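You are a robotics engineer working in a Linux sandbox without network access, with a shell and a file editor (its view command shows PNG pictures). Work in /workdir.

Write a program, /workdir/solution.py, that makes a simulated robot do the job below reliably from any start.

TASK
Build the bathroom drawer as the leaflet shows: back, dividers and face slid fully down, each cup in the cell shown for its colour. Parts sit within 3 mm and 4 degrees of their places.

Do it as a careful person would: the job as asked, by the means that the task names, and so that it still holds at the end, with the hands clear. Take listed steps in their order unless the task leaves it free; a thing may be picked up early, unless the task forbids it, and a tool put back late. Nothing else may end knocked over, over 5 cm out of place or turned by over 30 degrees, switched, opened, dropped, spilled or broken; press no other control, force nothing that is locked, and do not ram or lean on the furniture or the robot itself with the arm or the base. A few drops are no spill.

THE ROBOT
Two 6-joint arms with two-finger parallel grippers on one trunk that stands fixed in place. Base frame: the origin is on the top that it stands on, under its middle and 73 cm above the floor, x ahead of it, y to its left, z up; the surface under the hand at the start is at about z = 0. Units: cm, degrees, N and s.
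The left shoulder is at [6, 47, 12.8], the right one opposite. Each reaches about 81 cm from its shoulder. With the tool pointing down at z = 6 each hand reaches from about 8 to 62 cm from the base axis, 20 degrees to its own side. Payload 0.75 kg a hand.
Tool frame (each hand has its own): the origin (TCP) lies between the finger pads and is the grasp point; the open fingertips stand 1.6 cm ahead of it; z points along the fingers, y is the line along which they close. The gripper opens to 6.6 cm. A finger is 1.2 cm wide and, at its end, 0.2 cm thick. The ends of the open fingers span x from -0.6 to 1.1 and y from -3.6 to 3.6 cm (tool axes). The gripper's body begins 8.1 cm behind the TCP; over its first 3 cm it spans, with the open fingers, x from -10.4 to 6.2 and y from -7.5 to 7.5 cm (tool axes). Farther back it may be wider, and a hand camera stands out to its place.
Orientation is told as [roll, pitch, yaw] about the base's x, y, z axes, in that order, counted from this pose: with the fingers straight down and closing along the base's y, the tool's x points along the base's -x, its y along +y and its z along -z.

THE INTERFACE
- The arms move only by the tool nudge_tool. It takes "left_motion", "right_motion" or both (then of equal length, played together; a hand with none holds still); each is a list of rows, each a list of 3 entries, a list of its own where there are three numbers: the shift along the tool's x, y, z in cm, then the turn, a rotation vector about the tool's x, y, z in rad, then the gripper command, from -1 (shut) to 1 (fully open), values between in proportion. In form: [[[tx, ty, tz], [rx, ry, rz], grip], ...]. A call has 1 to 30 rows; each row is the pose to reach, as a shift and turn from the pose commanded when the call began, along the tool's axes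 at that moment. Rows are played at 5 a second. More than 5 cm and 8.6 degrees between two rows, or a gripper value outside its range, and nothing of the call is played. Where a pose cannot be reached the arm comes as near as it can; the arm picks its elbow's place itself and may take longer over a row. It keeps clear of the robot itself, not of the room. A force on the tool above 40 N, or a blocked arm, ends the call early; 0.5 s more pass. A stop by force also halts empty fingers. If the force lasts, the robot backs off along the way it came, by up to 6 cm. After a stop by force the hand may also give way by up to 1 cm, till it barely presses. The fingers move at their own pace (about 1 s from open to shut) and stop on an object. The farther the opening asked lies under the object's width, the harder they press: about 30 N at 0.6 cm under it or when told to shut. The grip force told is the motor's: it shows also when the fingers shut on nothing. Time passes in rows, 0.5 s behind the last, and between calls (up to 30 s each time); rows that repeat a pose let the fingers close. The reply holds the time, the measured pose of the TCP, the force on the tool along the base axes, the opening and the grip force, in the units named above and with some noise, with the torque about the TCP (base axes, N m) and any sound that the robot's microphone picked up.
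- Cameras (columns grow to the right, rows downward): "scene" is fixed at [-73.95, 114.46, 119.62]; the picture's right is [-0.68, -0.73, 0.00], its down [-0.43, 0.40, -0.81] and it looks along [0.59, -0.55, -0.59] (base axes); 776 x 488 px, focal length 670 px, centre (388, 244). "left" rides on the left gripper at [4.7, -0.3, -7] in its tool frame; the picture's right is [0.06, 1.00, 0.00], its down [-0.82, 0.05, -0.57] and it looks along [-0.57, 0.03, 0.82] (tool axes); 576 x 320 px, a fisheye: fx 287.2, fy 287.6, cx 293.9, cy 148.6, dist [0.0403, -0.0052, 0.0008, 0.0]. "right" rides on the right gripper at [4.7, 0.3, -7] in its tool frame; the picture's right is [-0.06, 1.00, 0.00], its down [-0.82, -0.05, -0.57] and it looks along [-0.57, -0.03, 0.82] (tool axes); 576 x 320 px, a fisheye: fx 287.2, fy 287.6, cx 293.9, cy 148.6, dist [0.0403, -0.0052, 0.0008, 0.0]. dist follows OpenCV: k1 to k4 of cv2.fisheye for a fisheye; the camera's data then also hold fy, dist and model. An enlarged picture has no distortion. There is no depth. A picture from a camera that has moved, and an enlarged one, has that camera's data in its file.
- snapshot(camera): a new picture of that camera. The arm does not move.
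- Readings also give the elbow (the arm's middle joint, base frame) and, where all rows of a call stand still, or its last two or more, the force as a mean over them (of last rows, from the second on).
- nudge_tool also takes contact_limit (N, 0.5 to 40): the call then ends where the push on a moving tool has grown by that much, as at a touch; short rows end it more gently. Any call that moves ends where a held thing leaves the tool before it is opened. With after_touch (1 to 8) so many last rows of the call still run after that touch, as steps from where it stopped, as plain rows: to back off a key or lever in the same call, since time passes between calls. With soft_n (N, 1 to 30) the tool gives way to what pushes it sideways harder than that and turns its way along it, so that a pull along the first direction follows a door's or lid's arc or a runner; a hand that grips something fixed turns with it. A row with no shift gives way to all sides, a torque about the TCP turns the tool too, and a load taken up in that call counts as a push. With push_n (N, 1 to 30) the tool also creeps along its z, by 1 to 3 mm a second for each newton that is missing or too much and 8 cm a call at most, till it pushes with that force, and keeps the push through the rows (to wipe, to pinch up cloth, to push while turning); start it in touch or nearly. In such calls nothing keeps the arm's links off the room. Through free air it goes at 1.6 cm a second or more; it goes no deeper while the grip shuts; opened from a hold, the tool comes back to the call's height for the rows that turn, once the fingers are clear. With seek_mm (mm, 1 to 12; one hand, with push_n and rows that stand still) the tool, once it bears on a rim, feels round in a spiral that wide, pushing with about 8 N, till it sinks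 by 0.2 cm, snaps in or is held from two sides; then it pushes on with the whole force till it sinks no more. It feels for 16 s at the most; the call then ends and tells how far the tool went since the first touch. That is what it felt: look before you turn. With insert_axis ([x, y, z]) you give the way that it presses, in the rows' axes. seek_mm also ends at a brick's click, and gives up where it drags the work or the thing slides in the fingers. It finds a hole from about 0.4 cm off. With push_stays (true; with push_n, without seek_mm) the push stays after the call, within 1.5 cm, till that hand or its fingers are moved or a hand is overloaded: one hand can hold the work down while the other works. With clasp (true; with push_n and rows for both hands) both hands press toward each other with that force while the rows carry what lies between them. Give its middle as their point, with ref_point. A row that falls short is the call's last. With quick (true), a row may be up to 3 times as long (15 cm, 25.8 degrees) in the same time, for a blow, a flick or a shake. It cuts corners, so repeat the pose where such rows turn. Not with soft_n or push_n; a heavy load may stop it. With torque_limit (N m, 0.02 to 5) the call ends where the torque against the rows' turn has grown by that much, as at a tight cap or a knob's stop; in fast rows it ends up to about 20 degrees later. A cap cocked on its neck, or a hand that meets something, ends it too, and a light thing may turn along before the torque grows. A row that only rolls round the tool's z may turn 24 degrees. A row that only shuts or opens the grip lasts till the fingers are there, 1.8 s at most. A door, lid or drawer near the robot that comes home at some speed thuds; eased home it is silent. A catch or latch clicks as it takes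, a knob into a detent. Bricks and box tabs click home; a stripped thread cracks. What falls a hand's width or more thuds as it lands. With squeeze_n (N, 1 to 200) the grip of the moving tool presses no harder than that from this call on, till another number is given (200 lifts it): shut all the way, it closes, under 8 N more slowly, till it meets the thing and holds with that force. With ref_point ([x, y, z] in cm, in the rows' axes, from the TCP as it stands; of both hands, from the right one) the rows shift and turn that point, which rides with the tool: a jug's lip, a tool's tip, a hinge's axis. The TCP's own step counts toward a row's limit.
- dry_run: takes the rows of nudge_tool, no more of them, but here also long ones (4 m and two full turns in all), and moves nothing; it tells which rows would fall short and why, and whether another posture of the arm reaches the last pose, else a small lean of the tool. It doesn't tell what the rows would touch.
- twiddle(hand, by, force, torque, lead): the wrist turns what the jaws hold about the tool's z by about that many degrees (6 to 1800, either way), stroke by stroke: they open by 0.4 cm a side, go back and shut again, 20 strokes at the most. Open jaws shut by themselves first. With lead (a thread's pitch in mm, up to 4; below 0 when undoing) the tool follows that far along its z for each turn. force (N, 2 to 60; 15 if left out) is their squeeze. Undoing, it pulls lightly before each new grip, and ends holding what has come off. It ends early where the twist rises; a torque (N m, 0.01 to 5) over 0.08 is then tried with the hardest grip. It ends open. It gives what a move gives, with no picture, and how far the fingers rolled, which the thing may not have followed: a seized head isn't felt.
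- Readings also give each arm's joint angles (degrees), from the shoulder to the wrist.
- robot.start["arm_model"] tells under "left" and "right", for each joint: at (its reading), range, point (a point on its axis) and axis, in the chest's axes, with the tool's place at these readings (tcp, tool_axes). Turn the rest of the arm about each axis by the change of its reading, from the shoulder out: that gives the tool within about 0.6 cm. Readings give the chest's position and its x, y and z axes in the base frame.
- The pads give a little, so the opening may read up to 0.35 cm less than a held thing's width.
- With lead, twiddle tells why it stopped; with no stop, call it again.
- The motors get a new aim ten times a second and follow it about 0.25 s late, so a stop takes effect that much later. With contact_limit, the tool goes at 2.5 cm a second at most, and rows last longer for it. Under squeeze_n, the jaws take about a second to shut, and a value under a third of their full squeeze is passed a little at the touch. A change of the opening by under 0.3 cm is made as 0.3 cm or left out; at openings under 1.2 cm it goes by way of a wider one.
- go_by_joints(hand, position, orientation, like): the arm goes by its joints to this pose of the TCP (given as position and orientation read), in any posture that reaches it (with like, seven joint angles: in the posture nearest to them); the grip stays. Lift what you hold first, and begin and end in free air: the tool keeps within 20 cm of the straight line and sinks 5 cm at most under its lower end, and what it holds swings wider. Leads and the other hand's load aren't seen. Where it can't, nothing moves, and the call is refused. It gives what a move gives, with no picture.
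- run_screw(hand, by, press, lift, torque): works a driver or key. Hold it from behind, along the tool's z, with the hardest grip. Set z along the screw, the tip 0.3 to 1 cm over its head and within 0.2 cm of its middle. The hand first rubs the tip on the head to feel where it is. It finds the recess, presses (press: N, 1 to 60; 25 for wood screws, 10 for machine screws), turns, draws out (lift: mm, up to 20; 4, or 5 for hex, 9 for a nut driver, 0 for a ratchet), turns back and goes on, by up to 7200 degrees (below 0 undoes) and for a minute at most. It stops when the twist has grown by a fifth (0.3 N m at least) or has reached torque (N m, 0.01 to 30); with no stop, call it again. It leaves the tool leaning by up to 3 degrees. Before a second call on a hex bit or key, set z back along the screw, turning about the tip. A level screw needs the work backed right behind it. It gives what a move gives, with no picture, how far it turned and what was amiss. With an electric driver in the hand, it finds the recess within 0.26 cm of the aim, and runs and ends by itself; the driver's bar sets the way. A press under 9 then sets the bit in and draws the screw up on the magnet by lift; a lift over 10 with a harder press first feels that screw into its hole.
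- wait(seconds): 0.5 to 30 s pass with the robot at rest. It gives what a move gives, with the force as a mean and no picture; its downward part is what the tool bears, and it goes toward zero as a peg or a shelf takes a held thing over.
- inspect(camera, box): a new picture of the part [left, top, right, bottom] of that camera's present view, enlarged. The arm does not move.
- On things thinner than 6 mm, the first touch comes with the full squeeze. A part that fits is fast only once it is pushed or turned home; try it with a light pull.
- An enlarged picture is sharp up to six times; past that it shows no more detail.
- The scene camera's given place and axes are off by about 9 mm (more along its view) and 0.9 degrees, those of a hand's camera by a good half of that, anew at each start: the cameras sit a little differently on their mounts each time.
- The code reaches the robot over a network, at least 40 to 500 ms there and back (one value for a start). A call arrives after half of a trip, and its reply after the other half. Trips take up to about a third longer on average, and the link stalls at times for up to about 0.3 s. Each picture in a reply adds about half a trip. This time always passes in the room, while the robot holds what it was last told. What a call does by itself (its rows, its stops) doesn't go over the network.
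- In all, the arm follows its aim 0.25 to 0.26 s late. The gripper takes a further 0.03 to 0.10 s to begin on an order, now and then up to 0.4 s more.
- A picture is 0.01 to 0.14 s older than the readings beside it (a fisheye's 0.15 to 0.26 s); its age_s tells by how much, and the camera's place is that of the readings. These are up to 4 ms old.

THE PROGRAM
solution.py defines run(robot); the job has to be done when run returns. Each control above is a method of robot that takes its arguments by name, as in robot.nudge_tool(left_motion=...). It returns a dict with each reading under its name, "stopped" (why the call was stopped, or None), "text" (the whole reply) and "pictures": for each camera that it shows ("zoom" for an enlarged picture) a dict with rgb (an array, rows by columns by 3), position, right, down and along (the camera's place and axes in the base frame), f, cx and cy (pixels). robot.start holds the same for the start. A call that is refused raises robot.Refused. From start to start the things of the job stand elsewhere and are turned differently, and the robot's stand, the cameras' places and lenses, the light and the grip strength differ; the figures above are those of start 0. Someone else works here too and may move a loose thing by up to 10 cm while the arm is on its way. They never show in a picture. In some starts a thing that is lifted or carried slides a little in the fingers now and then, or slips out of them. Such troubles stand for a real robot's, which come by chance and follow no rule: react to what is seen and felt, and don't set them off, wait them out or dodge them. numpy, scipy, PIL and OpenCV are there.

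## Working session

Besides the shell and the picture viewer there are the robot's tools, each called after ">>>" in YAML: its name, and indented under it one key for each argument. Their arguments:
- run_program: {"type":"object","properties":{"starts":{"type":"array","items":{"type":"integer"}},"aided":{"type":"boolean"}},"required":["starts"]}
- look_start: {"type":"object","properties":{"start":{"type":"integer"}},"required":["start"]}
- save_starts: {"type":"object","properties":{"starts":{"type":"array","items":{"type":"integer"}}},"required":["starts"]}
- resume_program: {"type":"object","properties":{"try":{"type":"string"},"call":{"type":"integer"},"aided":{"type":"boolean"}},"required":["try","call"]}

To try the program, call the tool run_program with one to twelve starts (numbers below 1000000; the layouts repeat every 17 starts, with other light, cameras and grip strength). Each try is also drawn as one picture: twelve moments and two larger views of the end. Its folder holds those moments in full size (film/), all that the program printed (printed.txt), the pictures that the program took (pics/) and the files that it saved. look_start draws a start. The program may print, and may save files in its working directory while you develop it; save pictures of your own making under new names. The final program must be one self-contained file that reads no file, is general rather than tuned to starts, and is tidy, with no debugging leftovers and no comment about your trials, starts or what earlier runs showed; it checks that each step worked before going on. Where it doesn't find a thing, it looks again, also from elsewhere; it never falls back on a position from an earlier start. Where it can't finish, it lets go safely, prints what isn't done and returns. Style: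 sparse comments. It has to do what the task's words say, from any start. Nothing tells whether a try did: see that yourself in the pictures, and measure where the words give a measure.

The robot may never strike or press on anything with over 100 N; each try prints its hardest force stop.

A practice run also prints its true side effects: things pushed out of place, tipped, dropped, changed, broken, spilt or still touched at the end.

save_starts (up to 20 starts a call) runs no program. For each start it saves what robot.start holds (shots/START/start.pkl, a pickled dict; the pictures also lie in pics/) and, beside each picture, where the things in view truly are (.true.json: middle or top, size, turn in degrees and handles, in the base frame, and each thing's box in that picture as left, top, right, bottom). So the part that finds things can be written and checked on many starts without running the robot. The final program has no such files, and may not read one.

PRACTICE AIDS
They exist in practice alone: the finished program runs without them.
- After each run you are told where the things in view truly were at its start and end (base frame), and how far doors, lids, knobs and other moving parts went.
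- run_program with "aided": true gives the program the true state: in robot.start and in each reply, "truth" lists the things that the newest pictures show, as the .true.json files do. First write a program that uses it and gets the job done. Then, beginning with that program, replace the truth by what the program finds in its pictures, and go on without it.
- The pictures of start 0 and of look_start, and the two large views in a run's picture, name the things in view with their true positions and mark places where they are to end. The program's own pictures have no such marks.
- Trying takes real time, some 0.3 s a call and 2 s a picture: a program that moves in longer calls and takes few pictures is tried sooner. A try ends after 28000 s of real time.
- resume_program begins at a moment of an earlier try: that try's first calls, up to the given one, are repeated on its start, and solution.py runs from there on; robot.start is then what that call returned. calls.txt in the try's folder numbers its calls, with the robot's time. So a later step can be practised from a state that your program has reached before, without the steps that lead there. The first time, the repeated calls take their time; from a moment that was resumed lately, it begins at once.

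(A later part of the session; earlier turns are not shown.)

View /workdir/view/scenes0.png

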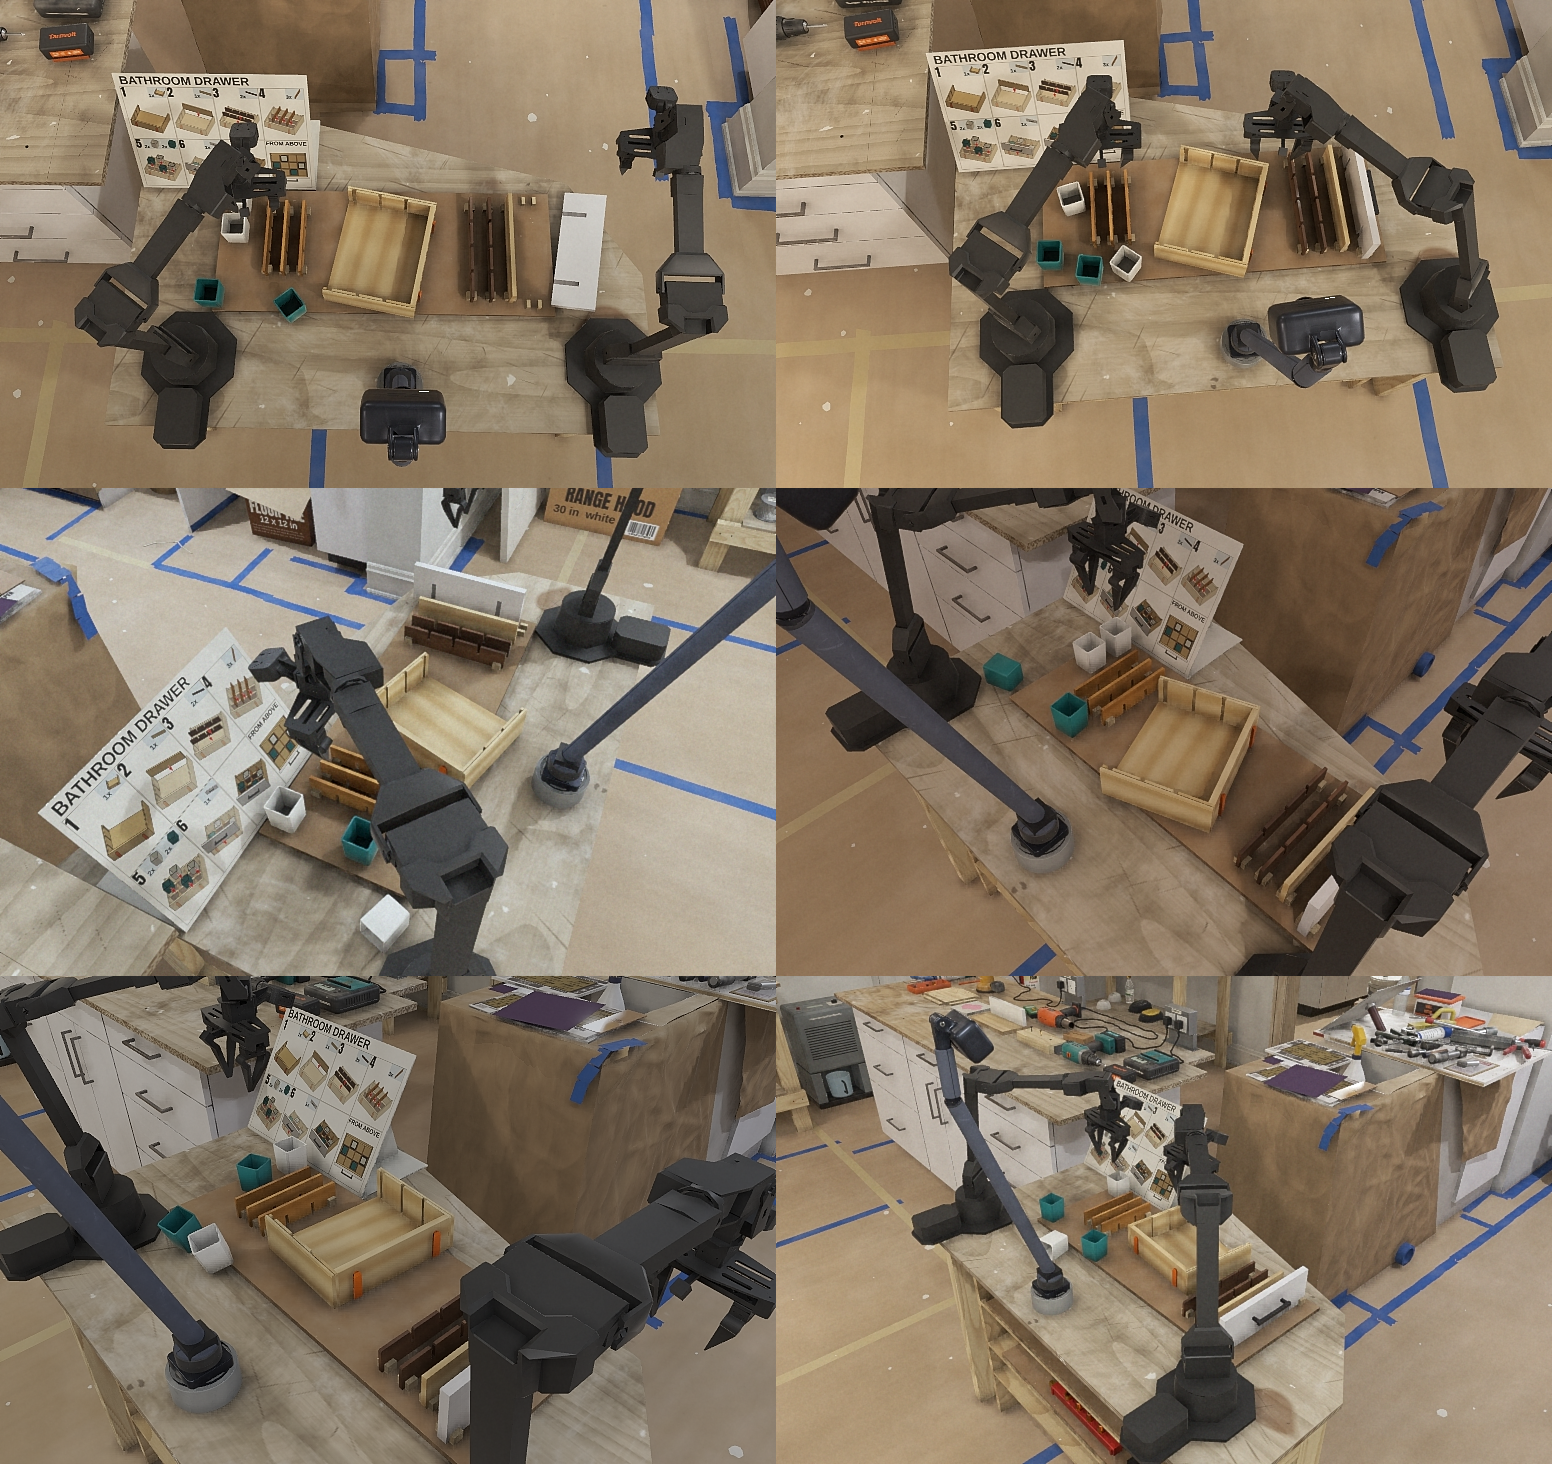

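View /workdir/view/scenes1.png

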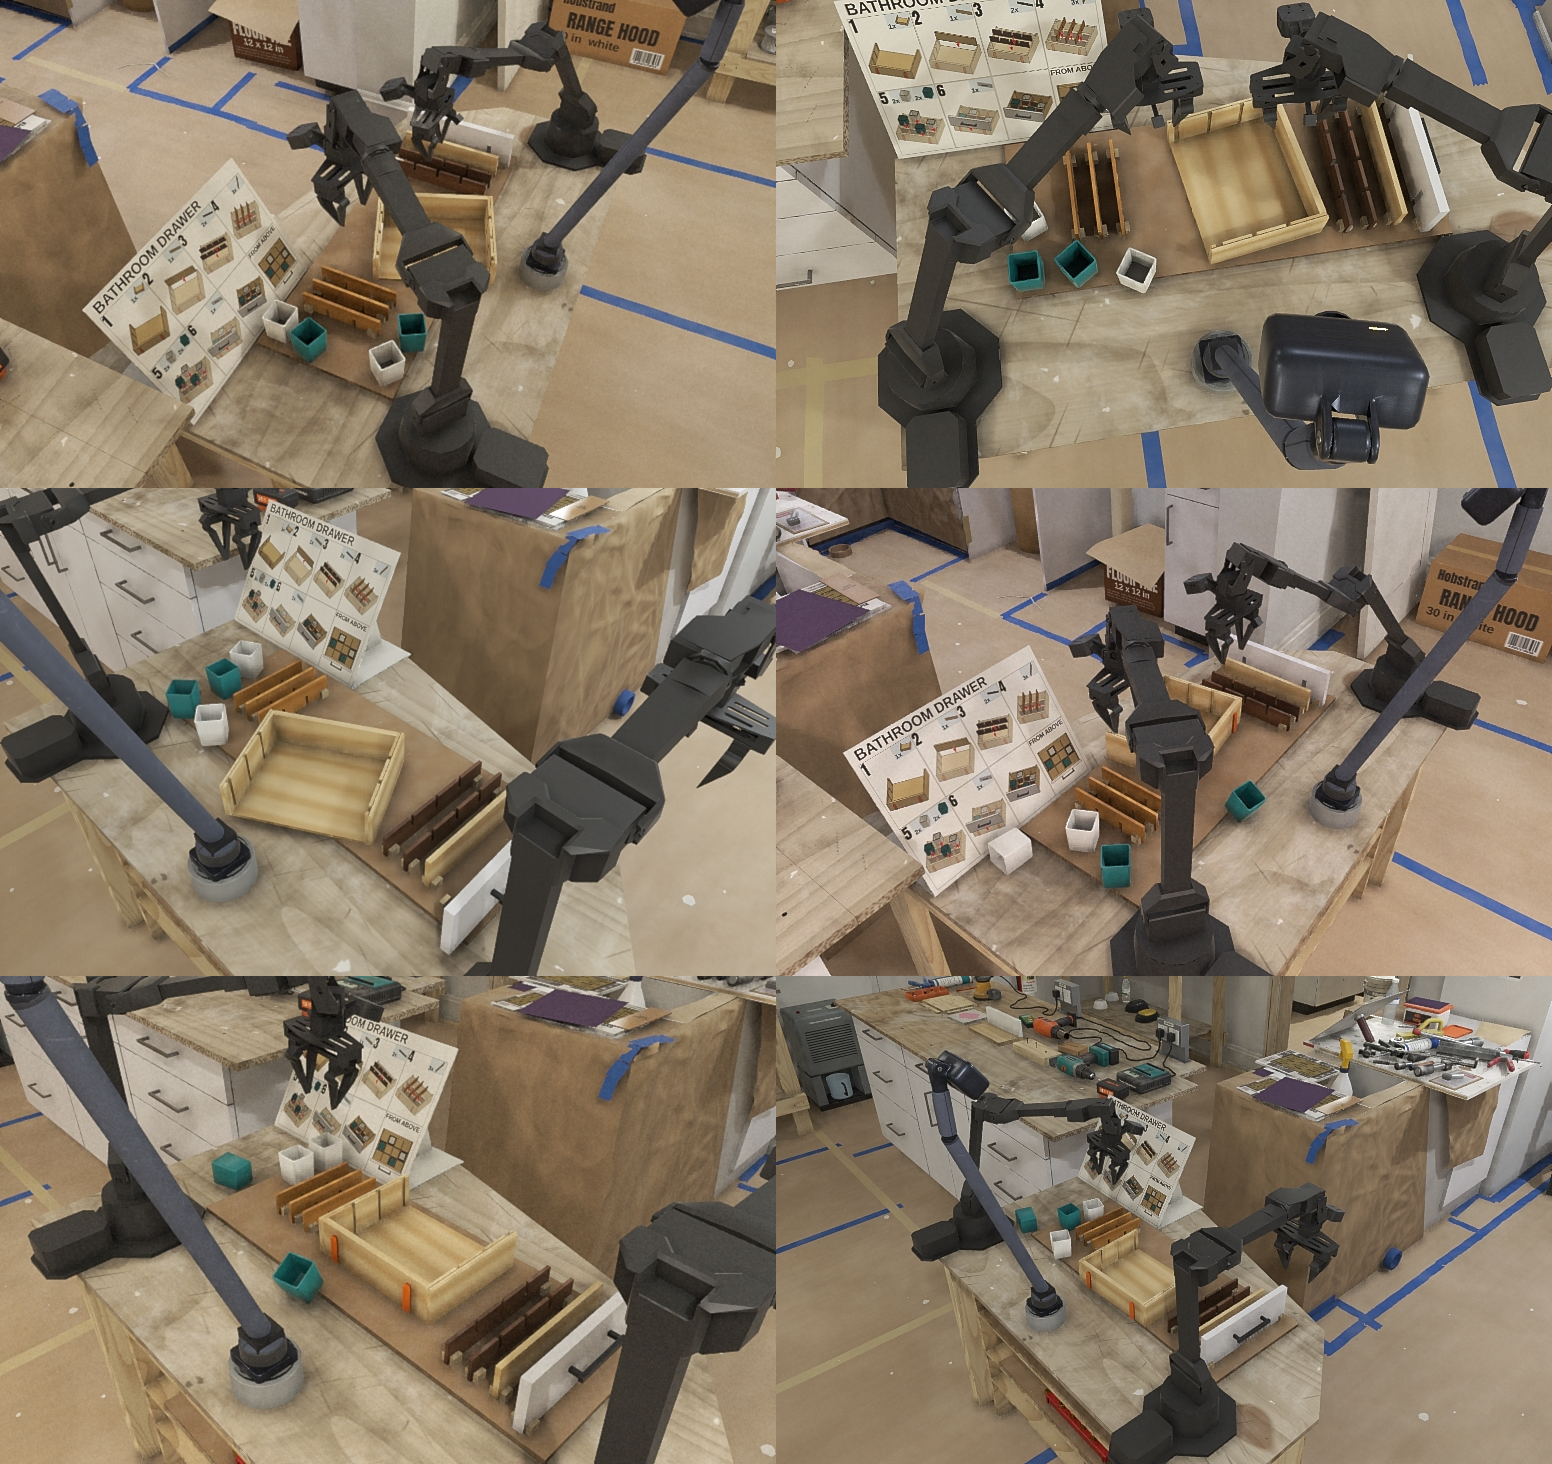

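View /workdir/view/scenes2.png

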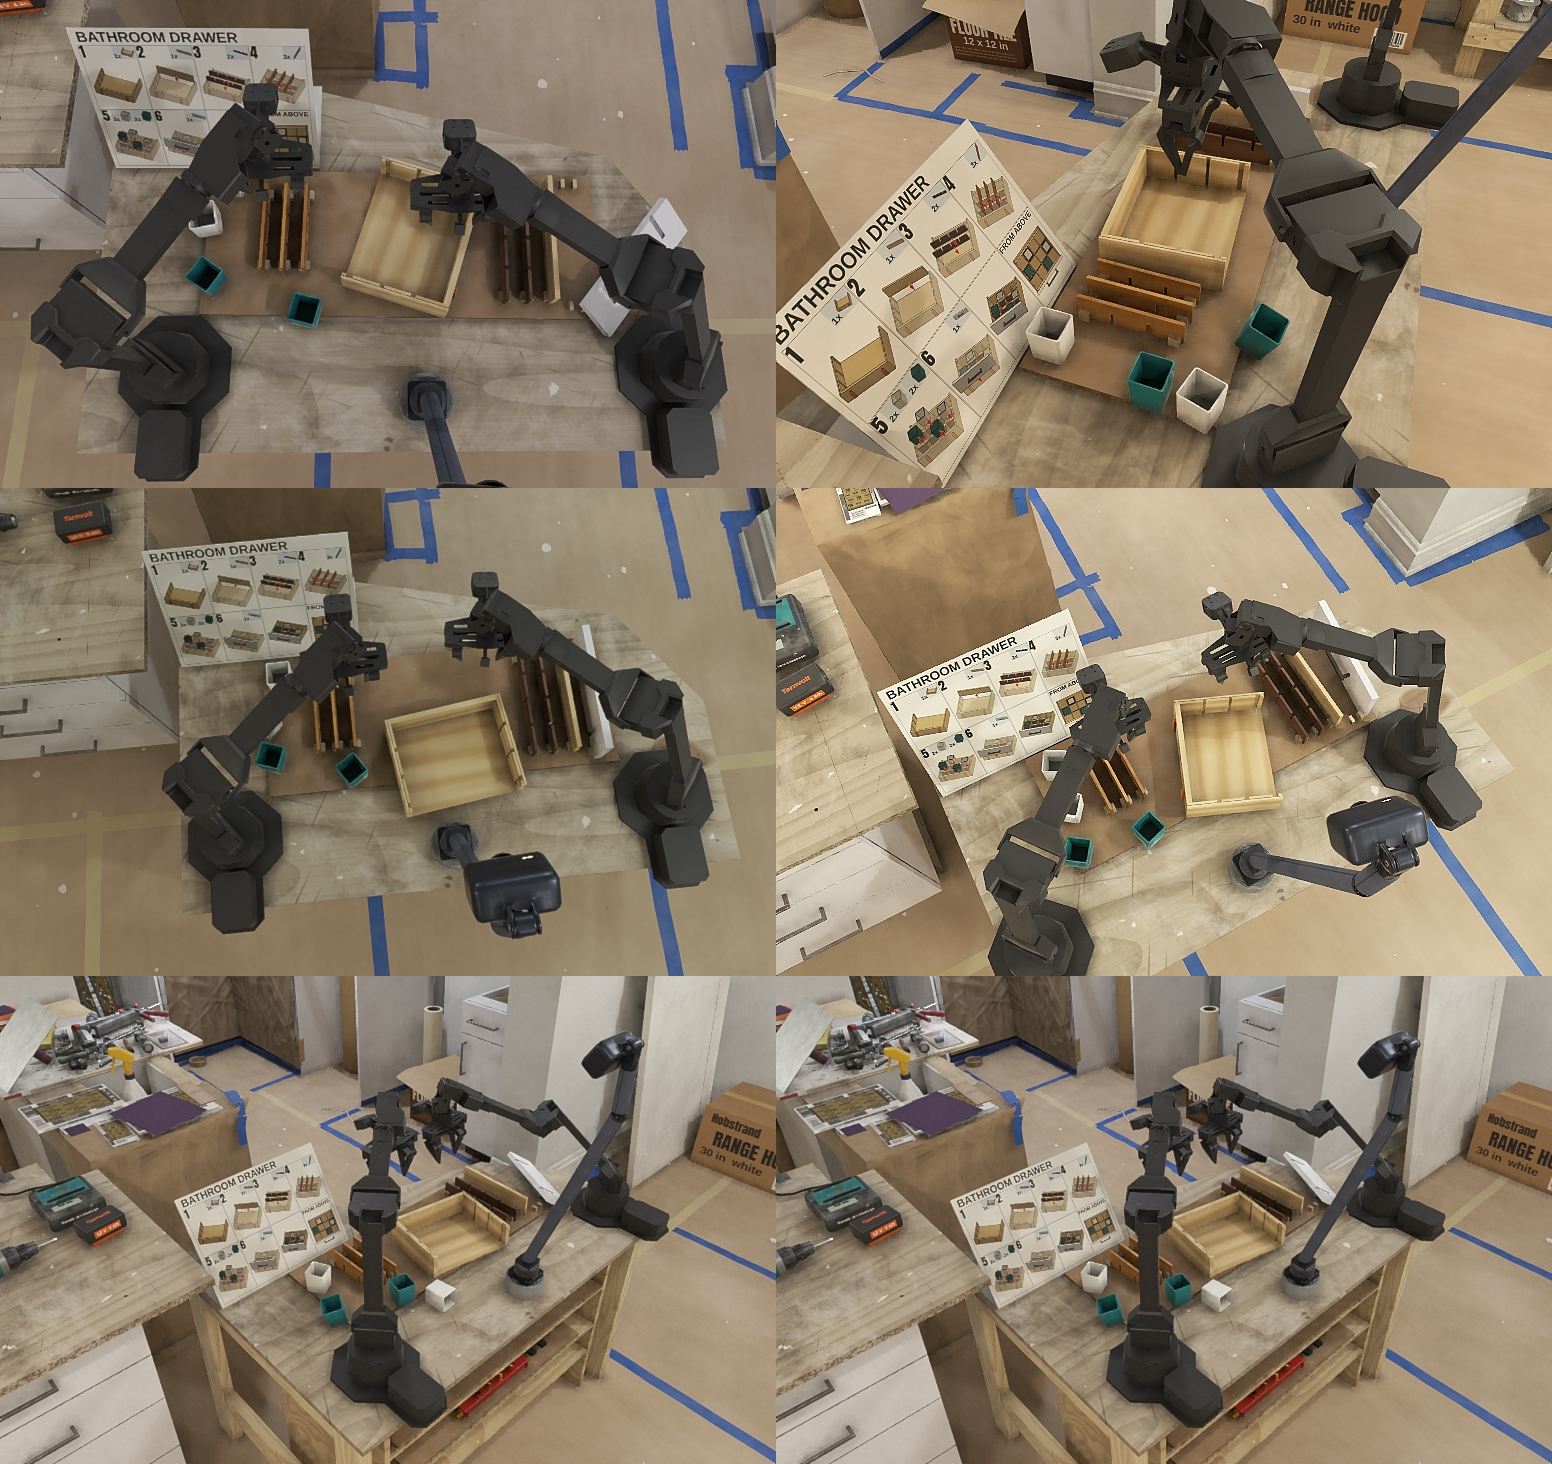

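```bash
cd /workdir && cat > solution.py <<'EOF'
import numpy as np, os, sys, time
def run(robot):
    print(os.getcwd(), os.listdir('.'), sys.version, os.cpu_count())
    print(os.path.exists('/workdir/shots'))
    print([m for m in dir(robot) if not m.startswith('_')])
    s=robot.start
    print(s.get('truth'))
    r=robot.inspect(camera='scene', box=[0,90,350,440])
    print(r['text'])
    print({k:(v if k!='rgb' else v.shape) for k,v in r['pictures']['zoom'].items()})
    r=robot.nudge_tool(left_motion=[[[0,0,-1],[0,0,0],1]])
    print(r['text']); print(r.keys(), r['pictures'].keys())
    r=robot.snapshot(camera='left')
    print(r['text']); print(r.keys(), r['pictures'].keys())
    r=robot.inspect(camera='left', box=[200,100,400,220])
    print({k:(v if k!='rgb' else v.shape) for k,v in r['pictures']['zoom'].items()})
    r=robot.inspect(camera='left', box=[0,0,576,320])
    print({k:(v if k!='rgb' else v.shape) for k,v in r['pictures']['zoom'].items()})
    r=robot.dry_run(left_motion=[[[0,0,-100],[0,0,0],1]])
    print(r)
    r=robot.wait(seconds=1)
    print(r)
    r=robot.go_by_joints(hand='left', position=[30,30,35], orientation=[0,-30,0])
    print(r)
    r=robot.inspect(camera='scene', box=[330,130,560,300])
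EOF
```

```text
(no output)
```

>>> run_program:
  starts: [14]
  aided: true

```text
start 14: the program ran to its end; ended at 7 s after 9 calls; force stops 0; side effects: none; picture: runs/002_start14/film.png
truly, at the start (base frame, cm): drawer shell middle [33.6, 7.2, 4.7], turned 94.0 degrees; drawer back middle [31.5, -24.8, 4.4], turned 0.0 degrees; long divider middle [31.5, -16.0, 3.5], turned 0.0 degrees; long divider middle [31.5, -20.3, 3.5], turned 0.0 degrees; short divider middle [33.5, 23.0, 3.5], turned 0.0 degrees; short divider middle [33.5, 27.0, 3.5], turned 0.0 degrees; short divider middle [33.5, 31.0, 3.5], turned 0.0 degrees; square cup middle [14.1, 27.3, 3.7], turned -97.0 degrees; square cup middle [19.2, 41.7, 4.3], turned -15.0 degrees; square cup middle [42.9, 38.5, 4.3], turned -90.0 degrees; square cup middle [26.5, 41.2, 4.3], turned -91.0 degrees; bathroom drawer face middle [31.5, -31.3, 6.0], turned 0.0 degrees; drawer kit board middle [31.5, 4.0, 1.4], turned -90.0 degrees; leaflet middle [56.8, 42.0, 13.3], turned -90.0 degrees
truly, at the end (base frame, cm): drawer shell middle [33.6, 7.2, 4.7], turned 94.0 degrees; drawer back middle [31.5, -24.8, 4.4], turned 0.0 degrees; long divider middle [31.5, -16.0, 3.5], turned 0.0 degrees; long divider middle [31.5, -20.3, 3.5], turned 0.0 degrees; short divider middle [33.5, 23.0, 3.5], turned 0.0 degrees; short divider middle [33.5, 27.0, 3.5], turned 0.0 degrees; short divider middle [33.5, 31.0, 3.5], turned 0.0 degrees; square cup middle [14.1, 27.3, 3.7], turned -97.0 degrees; square cup middle [19.2, 41.7, 4.3], turned -15.0 degrees; square cup middle [42.9, 38.5, 4.3], turned -90.0 degrees; square cup middle [26.5, 41.2, 4.3], turned -91.0 degrees; bathroom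 drawer face middle [31.5, -31.3, 6.0], turned 0.0 degrees; leaflet middle [56.8, 42.0, 13.3], turned -90.0 degrees; drawer kit board middle [31.5, 4.0, 1.4], turned -90.0 degrees
ce': [2.6, -1.6, 1.8], 'left_moment': [-0.05, 0.05, 0.07], 'left_grip_width': 6.61, 'left_gripper_force': 0.0, 'left_joint angles': [50.2, -22.5, 0.0, 94.8, -22.2, 88.9, 47.3], 'left_elbow': [2.21, 51.6, 42.82], 'right_position': [39.64, -46.99, 30.15], 'right_orientation': [-0.1, 1.1, 0.3], 'right_contact_force': [-0.2, 0.6, 0.5], 'right_moment': [0.02, 0.0, -0.01], 'right_grip_width': 6.61, 'right_gripper_force': 0.0, 'right_joint angles': [0.0, -2.0, 0.0, 78.3, -0.1, 104.9, -0.3], 'right_elbow': [10.9, -46.98, 43.02], 'chest position': [0.01, 0.0, 12.81], 'chest axes': [[1.0, 0.0, 0.0], [0.0, 1.0, 0.0], [0.0, 0.0, 1.0]], 'truth': [{'name': 'drawer shell', 'centre': [33.6, 7.2, 4.7], 'size': [26.0, 21.3, 7.0], 'yaw': 94.0, 'tilt': 0, 'foot_top_z': [1.2, 8.2]}, {'name': 'drawer back', 'centre': [31.5, -24.8, 4.4], 'size': [24.5, 0.9, 6.4], 'yaw': 0.0, 'tilt': 0, 'foot_top_z': [1.2, 7.6]}, {'name': 'long divider', 'centre': [31.5, -16.0, 3.5], 'size': [24.5, 0.6, 4.5], 'yaw': 0.0, 'tilt': 0, 'foot_top_z': [1.2, 5.7]}, {'name': 'long divider', 'centre': [31.5, -20.3, 3.5], 'size': [24.5, 0.6, 4.5], 'yaw': 0.0, 'tilt': 0, 'foot_top_z': [1.2, 5.7]}, {'name': 'short divider', 'centre': [33.5, 23.0, 3.5], 'size': [17.4, 0.6, 4.5], 'yaw': 0.0, 'tilt': 0, 'foot_top_z': [1.2, 5.7]}, {'name': 'short divider', 'centre': [33.5, 27.0, 3.5], 'size': [17.4, 0.6, 4.5], 'yaw': 0.0, 'tilt': 0, 'foot_top_z': [1.2, 5.7]}, {'name': 'short divider', 'centre': [33.5, 31.0, 3.5], 'size': [17.4, 0.6, 4.5], 'yaw': 0.0, 'tilt': 0, 'foot_top_z': [1.2, 5.7]}, {'name': 'square cup', 'centre': [14.1, 27.3, 3.7], 'size': [5.2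, 5.2, 6.2], 'yaw': -97.0, 'tilt': 20, 'foot_top_z': [-0.1, 7.6]}, {'name': 'square cup', 'centre': [19.2, 41.7, 4.3], 'size': [5.2, 5.2, 6.2], 'yaw': -15.0, 'tilt': 0, 'foot_top_z': [1.2, 7.4]}, {'name': 'square cup', 'centre': [42.9, 38.5, 4.3], 'size': [5.2, 5.2, 6.2], 'yaw': -90.0, 'tilt': 0, 'foot_top_z': [1.2, 7.4]}, {'name': 'square cup', 'centre': [26.5, 41.2, 4.3], 'size': [5.2, 5.2, 6.2], 'yaw': -91.0, 'tilt': 0, 'foot_top_z': [1.2, 7.4]}, {'name': 'bathroom drawer face', 'centre': [31.5, -31.3, 6.0], 'size': [28.0, 4.1, 9.5], 'yaw': 0.0, 'tilt': 0, 'foot_top_z': [1.2, 10.7]}, {'name': 'leaflet', 'centre': [56.8, 42.0, 13.3], 'size': [42.0, 19.3, 26.5], 'yaw': -90.0, 'tilt': 0, 'foot_top_z': [0.0, 26.5]}, {'name': 'drawer kit board', 'centre': [31.5, 4.0, 1.4], 'size': [78.0, 30.0, 2.8], 'yaw': -90.0, 'tilt': 0, 'foot_top_z': [0.0, 2.8]}], 'pictures': {}}
```

```bash
cd /workdir && ls -R runs | head -50; cat runs/002_start14/calls.txt; cut -c1-900 runs/002_start14/printed.txt
```

```text
runs:
002_start14

runs/002_start14:
calls.txt
film
film.png
pics
printed.txt
solution.py

runs/002_start14/film:
00_0s.png
01_0s.png
02_0s.png
03_5s.png
04_5s.png
05_5s.png
06_5s.png
07_5s.png
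08_5s.png
09_7s.png
10_7s.png
11_7s.png

runs/002_start14/pics:
000_left.json
000_left.png
000_right.json
000_right.png
000_scene.json
000_scene.png
001_zoom.json
001_zoom.png
003_left.json
003_left.png
004_zoom.json
004_zoom.png
005_zoom.json
005_zoom.png
010_zoom.json
010_zoom.png
1 0.2 s inspect
2 1.5 s nudge_tool
3 1.9 s snapshot
4 2.4 s inspect
5 2.9 s inspect
6 3.4 s dry_run
7 5.2 s wait
8 6.7 s go_by_joints
9 7.1 s inspect
/workdir/runs/002_start14 ['.link', 'solution.py', 'printed.txt', 'pics'] 3.13.15 (main, Aug  5 2026, 12:25:43) [GCC 15.3.0] 2
True
['Refused', 'start']
[{'name': 'drawer shell', 'centre': [33.6, 7.2, 4.7], 'size': [26.0, 21.3, 7.0], 'yaw': 94.0, 'tilt': 0, 'foot_top_z': [1.2, 8.2]}, {'name': 'drawer back', 'centre': [31.5, -24.8, 4.4], 'size': [24.5, 0.9, 6.4], 'yaw': 0.0, 'tilt': 0, 'foot_top_z': [1.2, 7.6]}, {'name': 'long divider', 'centre': [31.5, -16.0, 3.5], 'size': [24.5, 0.6, 4.5], 'yaw': 0.0, 'tilt': 0, 'foot_top_z': [1.2, 5.7]}, {'name': 'long divider', 'centre': [31.5, -20.3, 3.5], 'size': [24.5, 0.6, 4.5], 'yaw': 0.0, 'tilt': 0, 'foot_top_z': [1.2, 5.7]}, {'name': 'short divider', 'centre': [33.5, 23.0, 3.5], 'size': [17.4, 0.6, 4.5], 'yaw': 0.0, 'tilt': 0, 'foot_top_z': [1.2, 5.7]}, {'name': 'short divider', 'centre': [33.5, 27.0, 3.5], 'size': [17.4, 0.6, 4.5], 'yaw': 0.0, 'tilt': 0, 'foot_top_z': [1.2, 5.7]}, {'name': 'short divider', 'centre': [33.5, 31.0, 3.5], 'size': [17.4, 0.6, 4.5], 'yaw': 0.0, 'tilt': 0, 'foot_top_
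1.39 times; it has an f, cx and cy of its own
{'position': array([11.51, 87.01, 79.56]), 'right': array([-0.95  , -0.3122,  0.    ]), 'down': array([-0.2211,  0.6727, -0.7061]), 'along': array([ 0.2205, -0.6708, -0.7081]), 'f': 888.5, 'cx': 541.0, 'cy': 214.7, 'age_s': 0.028, 'rgb': (488, 776, 3)}
clock: 1.5
left_position: [27.32, 22.61, 31.95]
left_orientation: [0.8, 0.7, -0.2]
left_contact_force: [-1.4, 2.9, -2.8]
left_moment: [-0.05, -0.01, 0.03]
left_grip_width: 6.61
left_gripper_force: 0.0
left_joint angles: [48.9, -3.5, 0.0, 76.5, 0.0, 108.1, 48.6]
left_elbow: [8.7, 43.91, 43.11]
right_position: [39.64, -47.0, 30.14]
right_orientation: [-0.1, 1.1, 0.3]
right_contact_force: [-1.5, -0.8, -0.1]
right_moment: [0.01, -0.01, 0.03]
right_grip_width: 6.61
right_gripper_force: 0.1
right_joint angles: [0.0, -2.0, 0.0, 78.3, -0.1, 104.9, -0.4]
right_elbow: [10.9, -46.98, 43.02]
left joints allow a turn about the tool's z of: [220.0, -120.0]
chest position: [0.01, 0.0, 12.81]
chest axes: [[1.0, 0.0, 0.0], [0.0, 1.0, 0.0], [0.0, 0.0, 1.0]]
dict_keys(['stopped', 'text', 'clock', 'left_position', 'left_orientation', 'left_contact_force', 'left_moment', 'left_grip_width', 'left_gripper_force', 'left_joint angles', 'left_elbow', 'right_position', 'right_orientation', 'right_contact_force', 'right_moment', 'right_grip_width', 'right_gripper_force', 'right_joint angles', 'right_elbow', "left joints allow a turn about the tool's z of", 'chest position', 'chest axes', 'truth', 'pictures']) dict_keys([])
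taken
dict_keys(['stopped', 'text', 'taken', 'truth', 'pictures']) dict_keys(['left'])
{'position': array([22.73, 22.12, 38.91]), 'right': array([-0.0558,  0.9983,  0.0144]), 'down': array([0.8235, 0.0379, 0.5661]), 'along': array([ 0.5646,  0.0435, -0.8242]), 'f': 782.3, 'cx': 268.9, 'cy': 254.3, 'age_s': 0.203, 'rgb': (576, 576, 3)}
{'position': array([22.73, 22.12, 38.91]), 'right': array([-0.0558,  0.9983,  0.0143]), 'down': array([0.8234, 0.038 , 0.5662]), 'along': array([ 0.5647,  0.0434, -0.8242]), 'f': 150.3, 'cx': 322.2, 'cy': 253.4, 'age_s': 0.192, 'rgb': (576, 576, 3)}
{'stopped': None, 'text': 'left hand would fall short: row 1 (row 1: joint 5 at its end (1 is at the shoulder); short by 92.7 cm and 0.0 degrees; no clear posture reaches the last pose from here)', 'left hand would fall short': 'row 1 (row 1: joint 5 at its end (1 is at the shoulder); short by 92.7 cm and 0.0 degrees; no clear posture reaches the last pose from here)', 'truth': [{'name': 'drawer shell', 'centre': [33.6, 7.2, 4.7], 'size': [26.0, 21.3, 7.0], 'yaw': 94.0, 'tilt': 0, 'foot_top_z': [1.2, 8.2]}, {'name': 'drawer back', 'centre': [31.5, -24.8, 4.4], 'size': [24.5, 0.9, 6.4], 'yaw': 0.0, 'tilt': 0, 'foot_top_z': [1.2, 7.6]}, {'name': 'long divider', 'centre': [31.5, -16.0, 3.5], 'size': [24.5, 0.6, 4.5], 'yaw': 0.0, 'tilt': 0, 'foot_top_z': [1.2, 5.7]}, {'name': 'long divider', 'centre': [31.5, -20.3, 3.5], 'size': [24.5, 0.6, 4.5], 'yaw': 0.0, 'tilt': 0, 'foot_top_z': [1.2, 5.
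{'stopped': None, 'text': 'clock: 5.2\nleft_position: [27.33, 22.59, 32.0]\nleft_orientation: [0.7, 0.7, -0.2]\nleft_contact_force: [-2.2, 2.1, -2.1]\nleft_mean force: [-1.48, 2.06, -2.38]\nleft_moment: [-0.06, -0.01, -0.04]\nleft_grip_width: 6.61\nleft_gripper_force: 0.1\nleft_joint angles: [48.9, -3.5, 0.0, 76.4, 0.0, 108.2, 48.7]\nleft_elbow: [8.7, 43.91, 43.11]\nright_position: [39.64, -46.99, 30.15]\nright_orientation: [-0.1, 1.1, 0.3]\nright_contact_force: [0.8, -0.2, -0.3]\nright_mean force: [-0.64, -0.15, -0.48]\nright_moment: [0.04, -0.01, 0.02]\nright_grip_width: 6.61\nright_gripper_force: 0.1\nright_joint angles: [0.0, -2.0, 0.0, 78.3, -0.1, 104.9, -0.3]\nright_elbow: [10.9, -46.98, 43.02]\nchest position: [0.01, 0.0, 12.81]\nchest axes: [[1.0, 0.0, 0.0], [0.0, 1.0, 0.0], [0.0, 0.0, 1.0]]', 'clock': 5.2, 'left_position': [27.33, 22.59, 32.0], 'left_orientation': [0.7, 0.7, -0.
{'stopped': None, 'text': 'clock: 6.7\nleft_position: [30.13, 29.86, 34.45]\nleft_orientation: [0.5, -28.9, 0.3]\nleft_contact_force: [2.6, -1.6, 1.8]\nleft_moment: [-0.05, 0.05, 0.07]\nleft_grip_width: 6.61\nleft_gripper_force: 0.0\nleft_joint angles: [50.2, -22.5, 0.0, 94.8, -22.2, 88.9, 47.3]\nleft_elbow: [2.21, 51.6, 42.82]\nright_position: [39.64, -46.99, 30.15]\nright_orientation: [-0.1, 1.1, 0.3]\nright_contact_force: [-0.2, 0.6, 0.5]\nright_moment: [0.02, 0.0, -0.01]\nright_grip_width: 6.61\nright_gripper_force: 0.0\nright_joint angles: [0.0, -2.0, 0.0, 78.3, -0.1, 104.9, -0.3]\nright_elbow: [10.9, -46.98, 43.02]\nchest position: [0.01, 0.0, 12.81]\nchest axes: [[1.0, 0.0, 0.0], [0.0, 1.0, 0.0], [0.0, 0.0, 1.0]]', 'clock': 6.7, 'left_position': [30.13, 29.86, 34.45], 'left_orientation': [0.5, -28.9, 0.3], 'left_contact_force': [2.6, -1.6, 1.8], 'left_moment': [-0.05, 0.05, 0.07],
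```

View /workdir/runs/002_start14/pics/001_zoom.png

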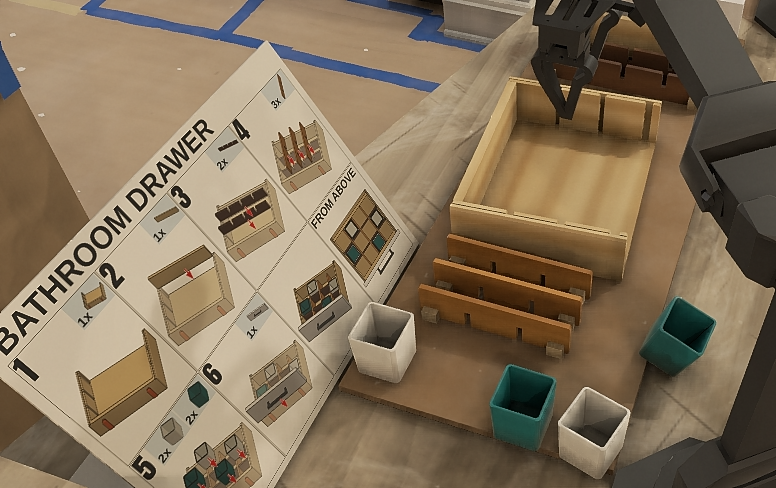

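View /workdir/runs/002_start14/pics/010_zoom.png

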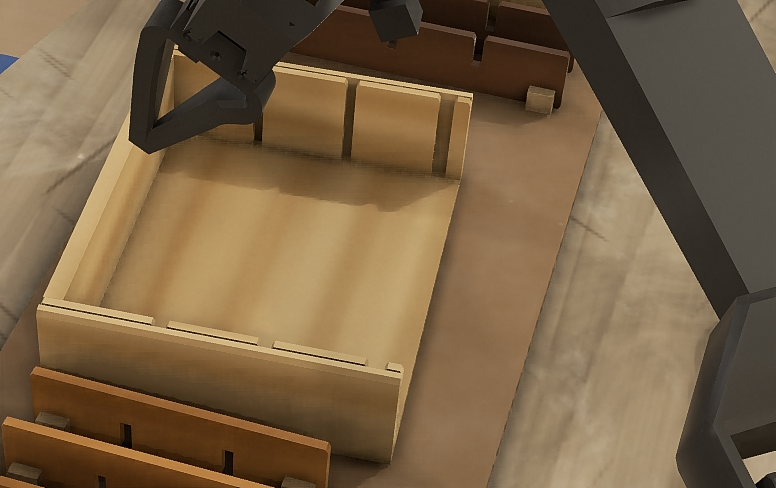

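View /workdir/runs/002_start14/pics/005_zoom.png

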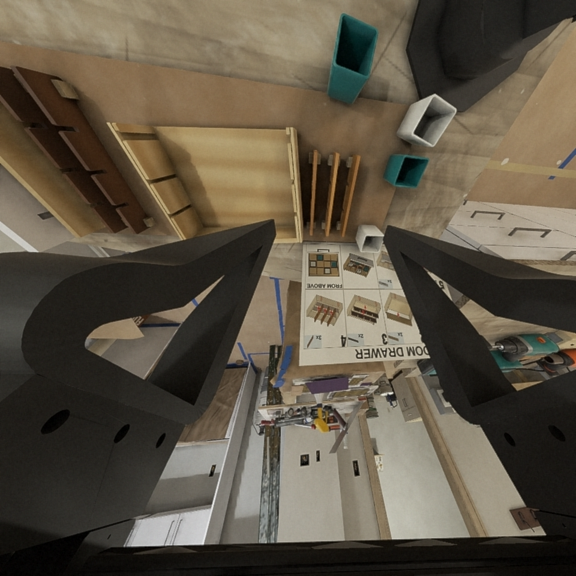

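View /workdir/runs/002_start14/film.png

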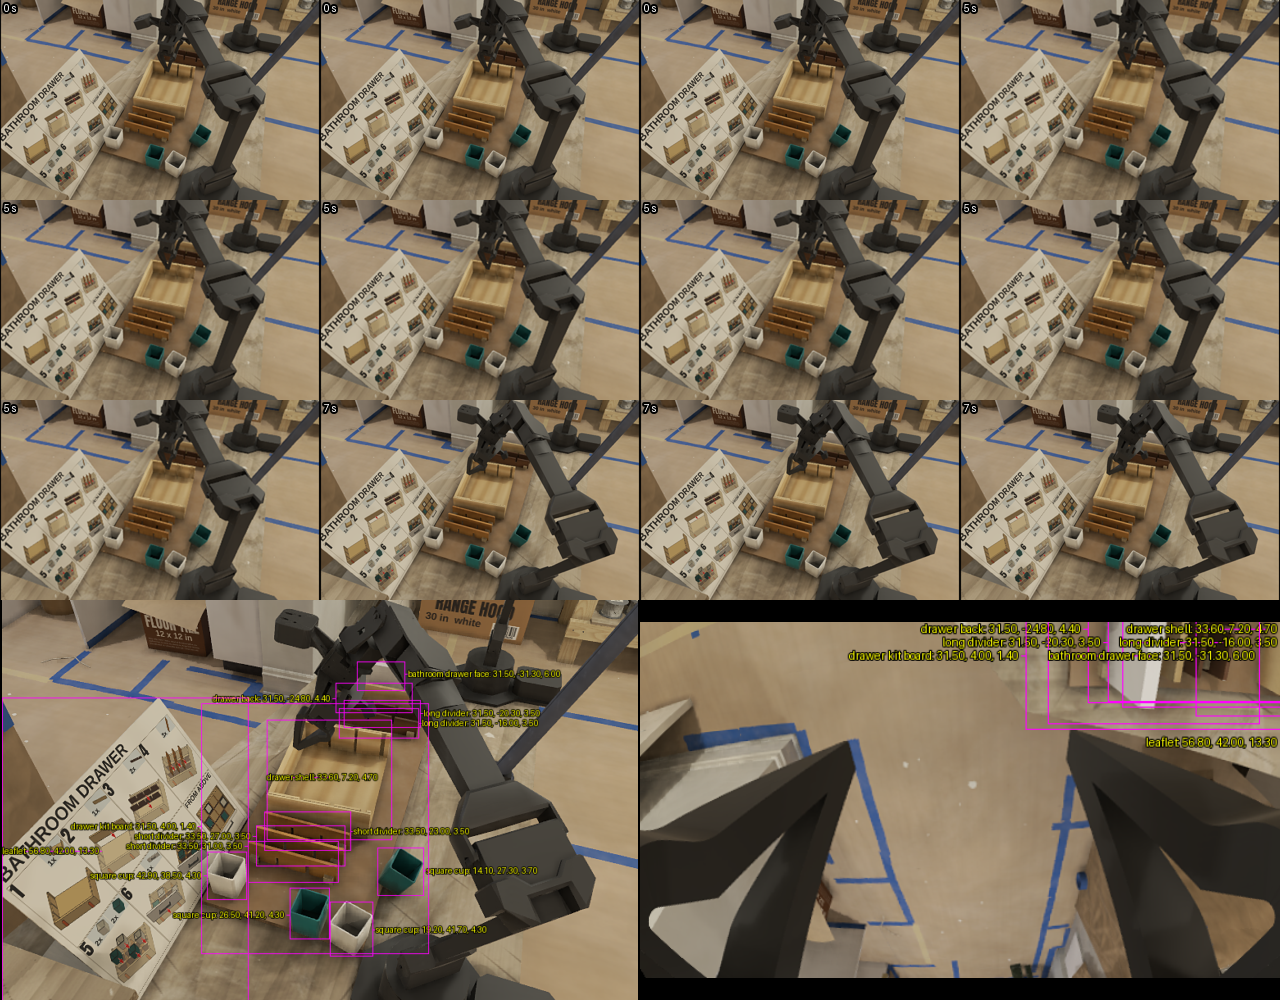

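```bash
cd /workdir && cat > /tmp/k.py <<'EOF'
import pickle, numpy as np
from scipy.spatial.transform import Rotation as Ro
np.set_printoptions(precision=3,suppress=True,linewidth=150)
for st in (0,1,5):
  s=pickle.load(open(f'shots/{st}/start.pkl','rb'))
  for h in ('left','right'):
    m=s['arm_model'][h]
    P=np.array(m['point'],float);A=np.array(m['axis'],float);at=np.radians(m['at'])
    tcp=np.array(m['tcp']);R=np.array(m['tool_axes']).T
    for j in range(7):
        if not A[j].any(): continue
        Q=Ro.from_rotvec(-at[j]*A[j]/np.linalg.norm(A[j])).as_matrix()
        P[j+1:]=(P[j+1:]-P[j])@Q.T+P[j]; A[j+1:]=A[j+1:]@Q.T
        tcp=Q@(tcp-P[j])+P[j]; R=Q@R
    print(st,h,m['range']);print(np.c_[P,A]);print(tcp);print(R)
    print(s[h+'_position'],s[h+'_orientation'],m['tcp'])
EOF
python3 /tmp/k.py
```

```text
0 left [[-175.0, 175.0], [-104.0, 70.0], [0.0, 0.0], [2.0, 178.0], [-175.0, 175.0], [-105.0, 126.0], [-175.0, 175.0]]
[[ 6.    47.    -4.8    0.     0.    -1.   ]
 [ 6.    47.     0.    -0.     1.     0.   ]
 [ 6.    47.     0.     0.     0.     0.   ]
 [11.951 46.998 30.004 -0.     1.    -0.   ]
 [11.951 47.    50.003 -0.     0.    -1.   ]
 [11.952 46.998 60.006 -0.     1.    -0.   ]
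 [11.956 47.001 70.478 -0.    -0.    -1.   ]]
[11.95  46.999 79.98 ]
[[ 1.     0.001 -0.001]
 [-0.001  1.     0.   ]
 [ 0.001 -0.     1.   ]]
[28.53, 20.99, 31.34] [0.8, 0.7, -0.2] [28.52, 20.99, 18.54]
0 right [[-175.0, 175.0], [-104.0, 70.0], [0.0, 0.0], [2.0, 178.0], [-175.0, 175.0], [-105.0, 126.0], [-175.0, 175.0]]
[[  6.    -47.     -4.8     0.      0.      1.   ]
 [  6.    -47.      0.     -0.      1.      0.   ]
 [  6.    -47.      0.      0.      0.      0.   ]
 [ 11.957 -46.997  30.004  -0.      1.      0.   ]
 [ 11.953 -46.996  50.005   0.      0.      1.   ]
 [ 11.954 -46.998  60.     -0.      1.     -0.   ]
 [ 11.947 -46.995  70.472   0.      0.      1.   ]]
[ 11.939 -46.994  79.975]
[[ 1.    -0.001 -0.001]
 [ 0.001  1.     0.   ]
 [ 0.001 -0.     1.   ]]
[34.92, -4.83, 23.87] [-1.1, 0.7, 0.5] [34.89, -4.81, 11.07]
1 left [[-175.0, 175.0], [-104.0, 70.0], [0.0, 0.0], [2.0, 178.0], [-175.0, 175.0], [-105.0, 126.0], [-175.0, 175.0]]
[[ 6.    47.    -4.8    0.     0.    -1.   ]
 [ 6.    47.     0.    -0.     1.     0.   ]
 [ 6.    47.     0.     0.     0.     0.   ]
 [11.952 46.998 30.008 -0.     1.     0.   ]
 [11.954 46.998 50.016  0.    -0.    -1.   ]
 [11.958 47.006 60.012 -0.     1.     0.   ]
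 [11.956 47.001 70.484 -0.    -0.    -1.   ]]
[11.953 47.007 79.986]
[[ 1.     0.001 -0.001]
 [-0.001  1.     0.   ]
 [ 0.001 -0.     1.   ]]
[30.46, 28.78, 29.94] [0.7, 0.9, 0.0] [30.47, 28.79, 17.13]
1 right [[-175.0, 175.0], [-104.0, 70.0], [0.0, 0.0], [2.0, 178.0], [-175.0, 175.0], [-105.0, 126.0], [-175.0, 175.0]]
[[  6.    -47.     -4.8     0.      0.      1.   ]
 [  6.    -47.      0.      0.      1.      0.   ]
 [  6.    -47.      0.      0.      0.      0.   ]
 [ 11.956 -46.997  29.999   0.      1.      0.   ]
 [ 11.947 -47.002  49.999  -0.     -0.      1.   ]
 [ 11.948 -47.005  59.998   0.      1.      0.   ]
 [ 11.946 -47.005  70.47    0.      0.      1.   ]]
[ 11.943 -46.996  79.972]
[[ 1.    -0.001 -0.001]
 [ 0.001  1.     0.   ]
 [ 0.001 -0.     1.   ]]
[39.62, -47.08, 29.32] [0.0, 1.1, 0.1] [39.65, -47.09, 16.5]
5 left [[-175.0, 175.0], [-104.0, 70.0], [0.0, 0.0], [2.0, 178.0], [-175.0, 175.0], [-105.0, 126.0], [-175.0, 175.0]]
[[ 6.    47.    -4.8    0.     0.    -1.   ]
 [ 6.    47.     0.    -0.     1.     0.   ]
 [ 6.    47.     0.     0.     0.     0.   ]
 [11.954 47.    30.008 -0.     1.    -0.   ]
 [11.961 46.997 50.012  0.    -0.    -1.   ]
 [11.959 47.006 60.013 -0.     1.    -0.   ]
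 [11.962 47.004 70.484  0.     0.    -1.   ]]
[11.95  47.004 79.985]
[[ 1.     0.001 -0.001]
 [-0.001  1.    -0.   ]
 [ 0.001 -0.     1.   ]]
[29.12, 30.14, 29.31] [0.6, 0.8, -0.1] [29.11, 30.12, 16.52]
5 right [[-175.0, 175.0], [-104.0, 70.0], [0.0, 0.0], [2.0, 178.0], [-175.0, 175.0], [-105.0, 126.0], [-175.0, 175.0]]
[[  6.    -47.     -4.8     0.      0.      1.   ]
 [  6.    -47.     -0.     -0.      1.      0.   ]
 [  6.    -47.     -0.      0.      0.      0.   ]
 [ 11.959 -47.003  30.008  -0.      1.     -0.   ]
 [ 11.961 -46.997  50.003  -0.      0.      1.   ]
 [ 11.957 -47.004  60.     -0.      1.     -0.   ]
 [ 11.953 -47.005  70.483  -0.     -0.      1.   ]]
[ 11.94  -46.999  79.974]
[[ 1.    -0.001 -0.001]
 [ 0.001  1.    -0.   ]
 [ 0.001  0.     1.   ]]
[39.47, -47.01, 20.24] [-0.1, 1.1, 0.0] [39.47, -47.01, 7.44]
```

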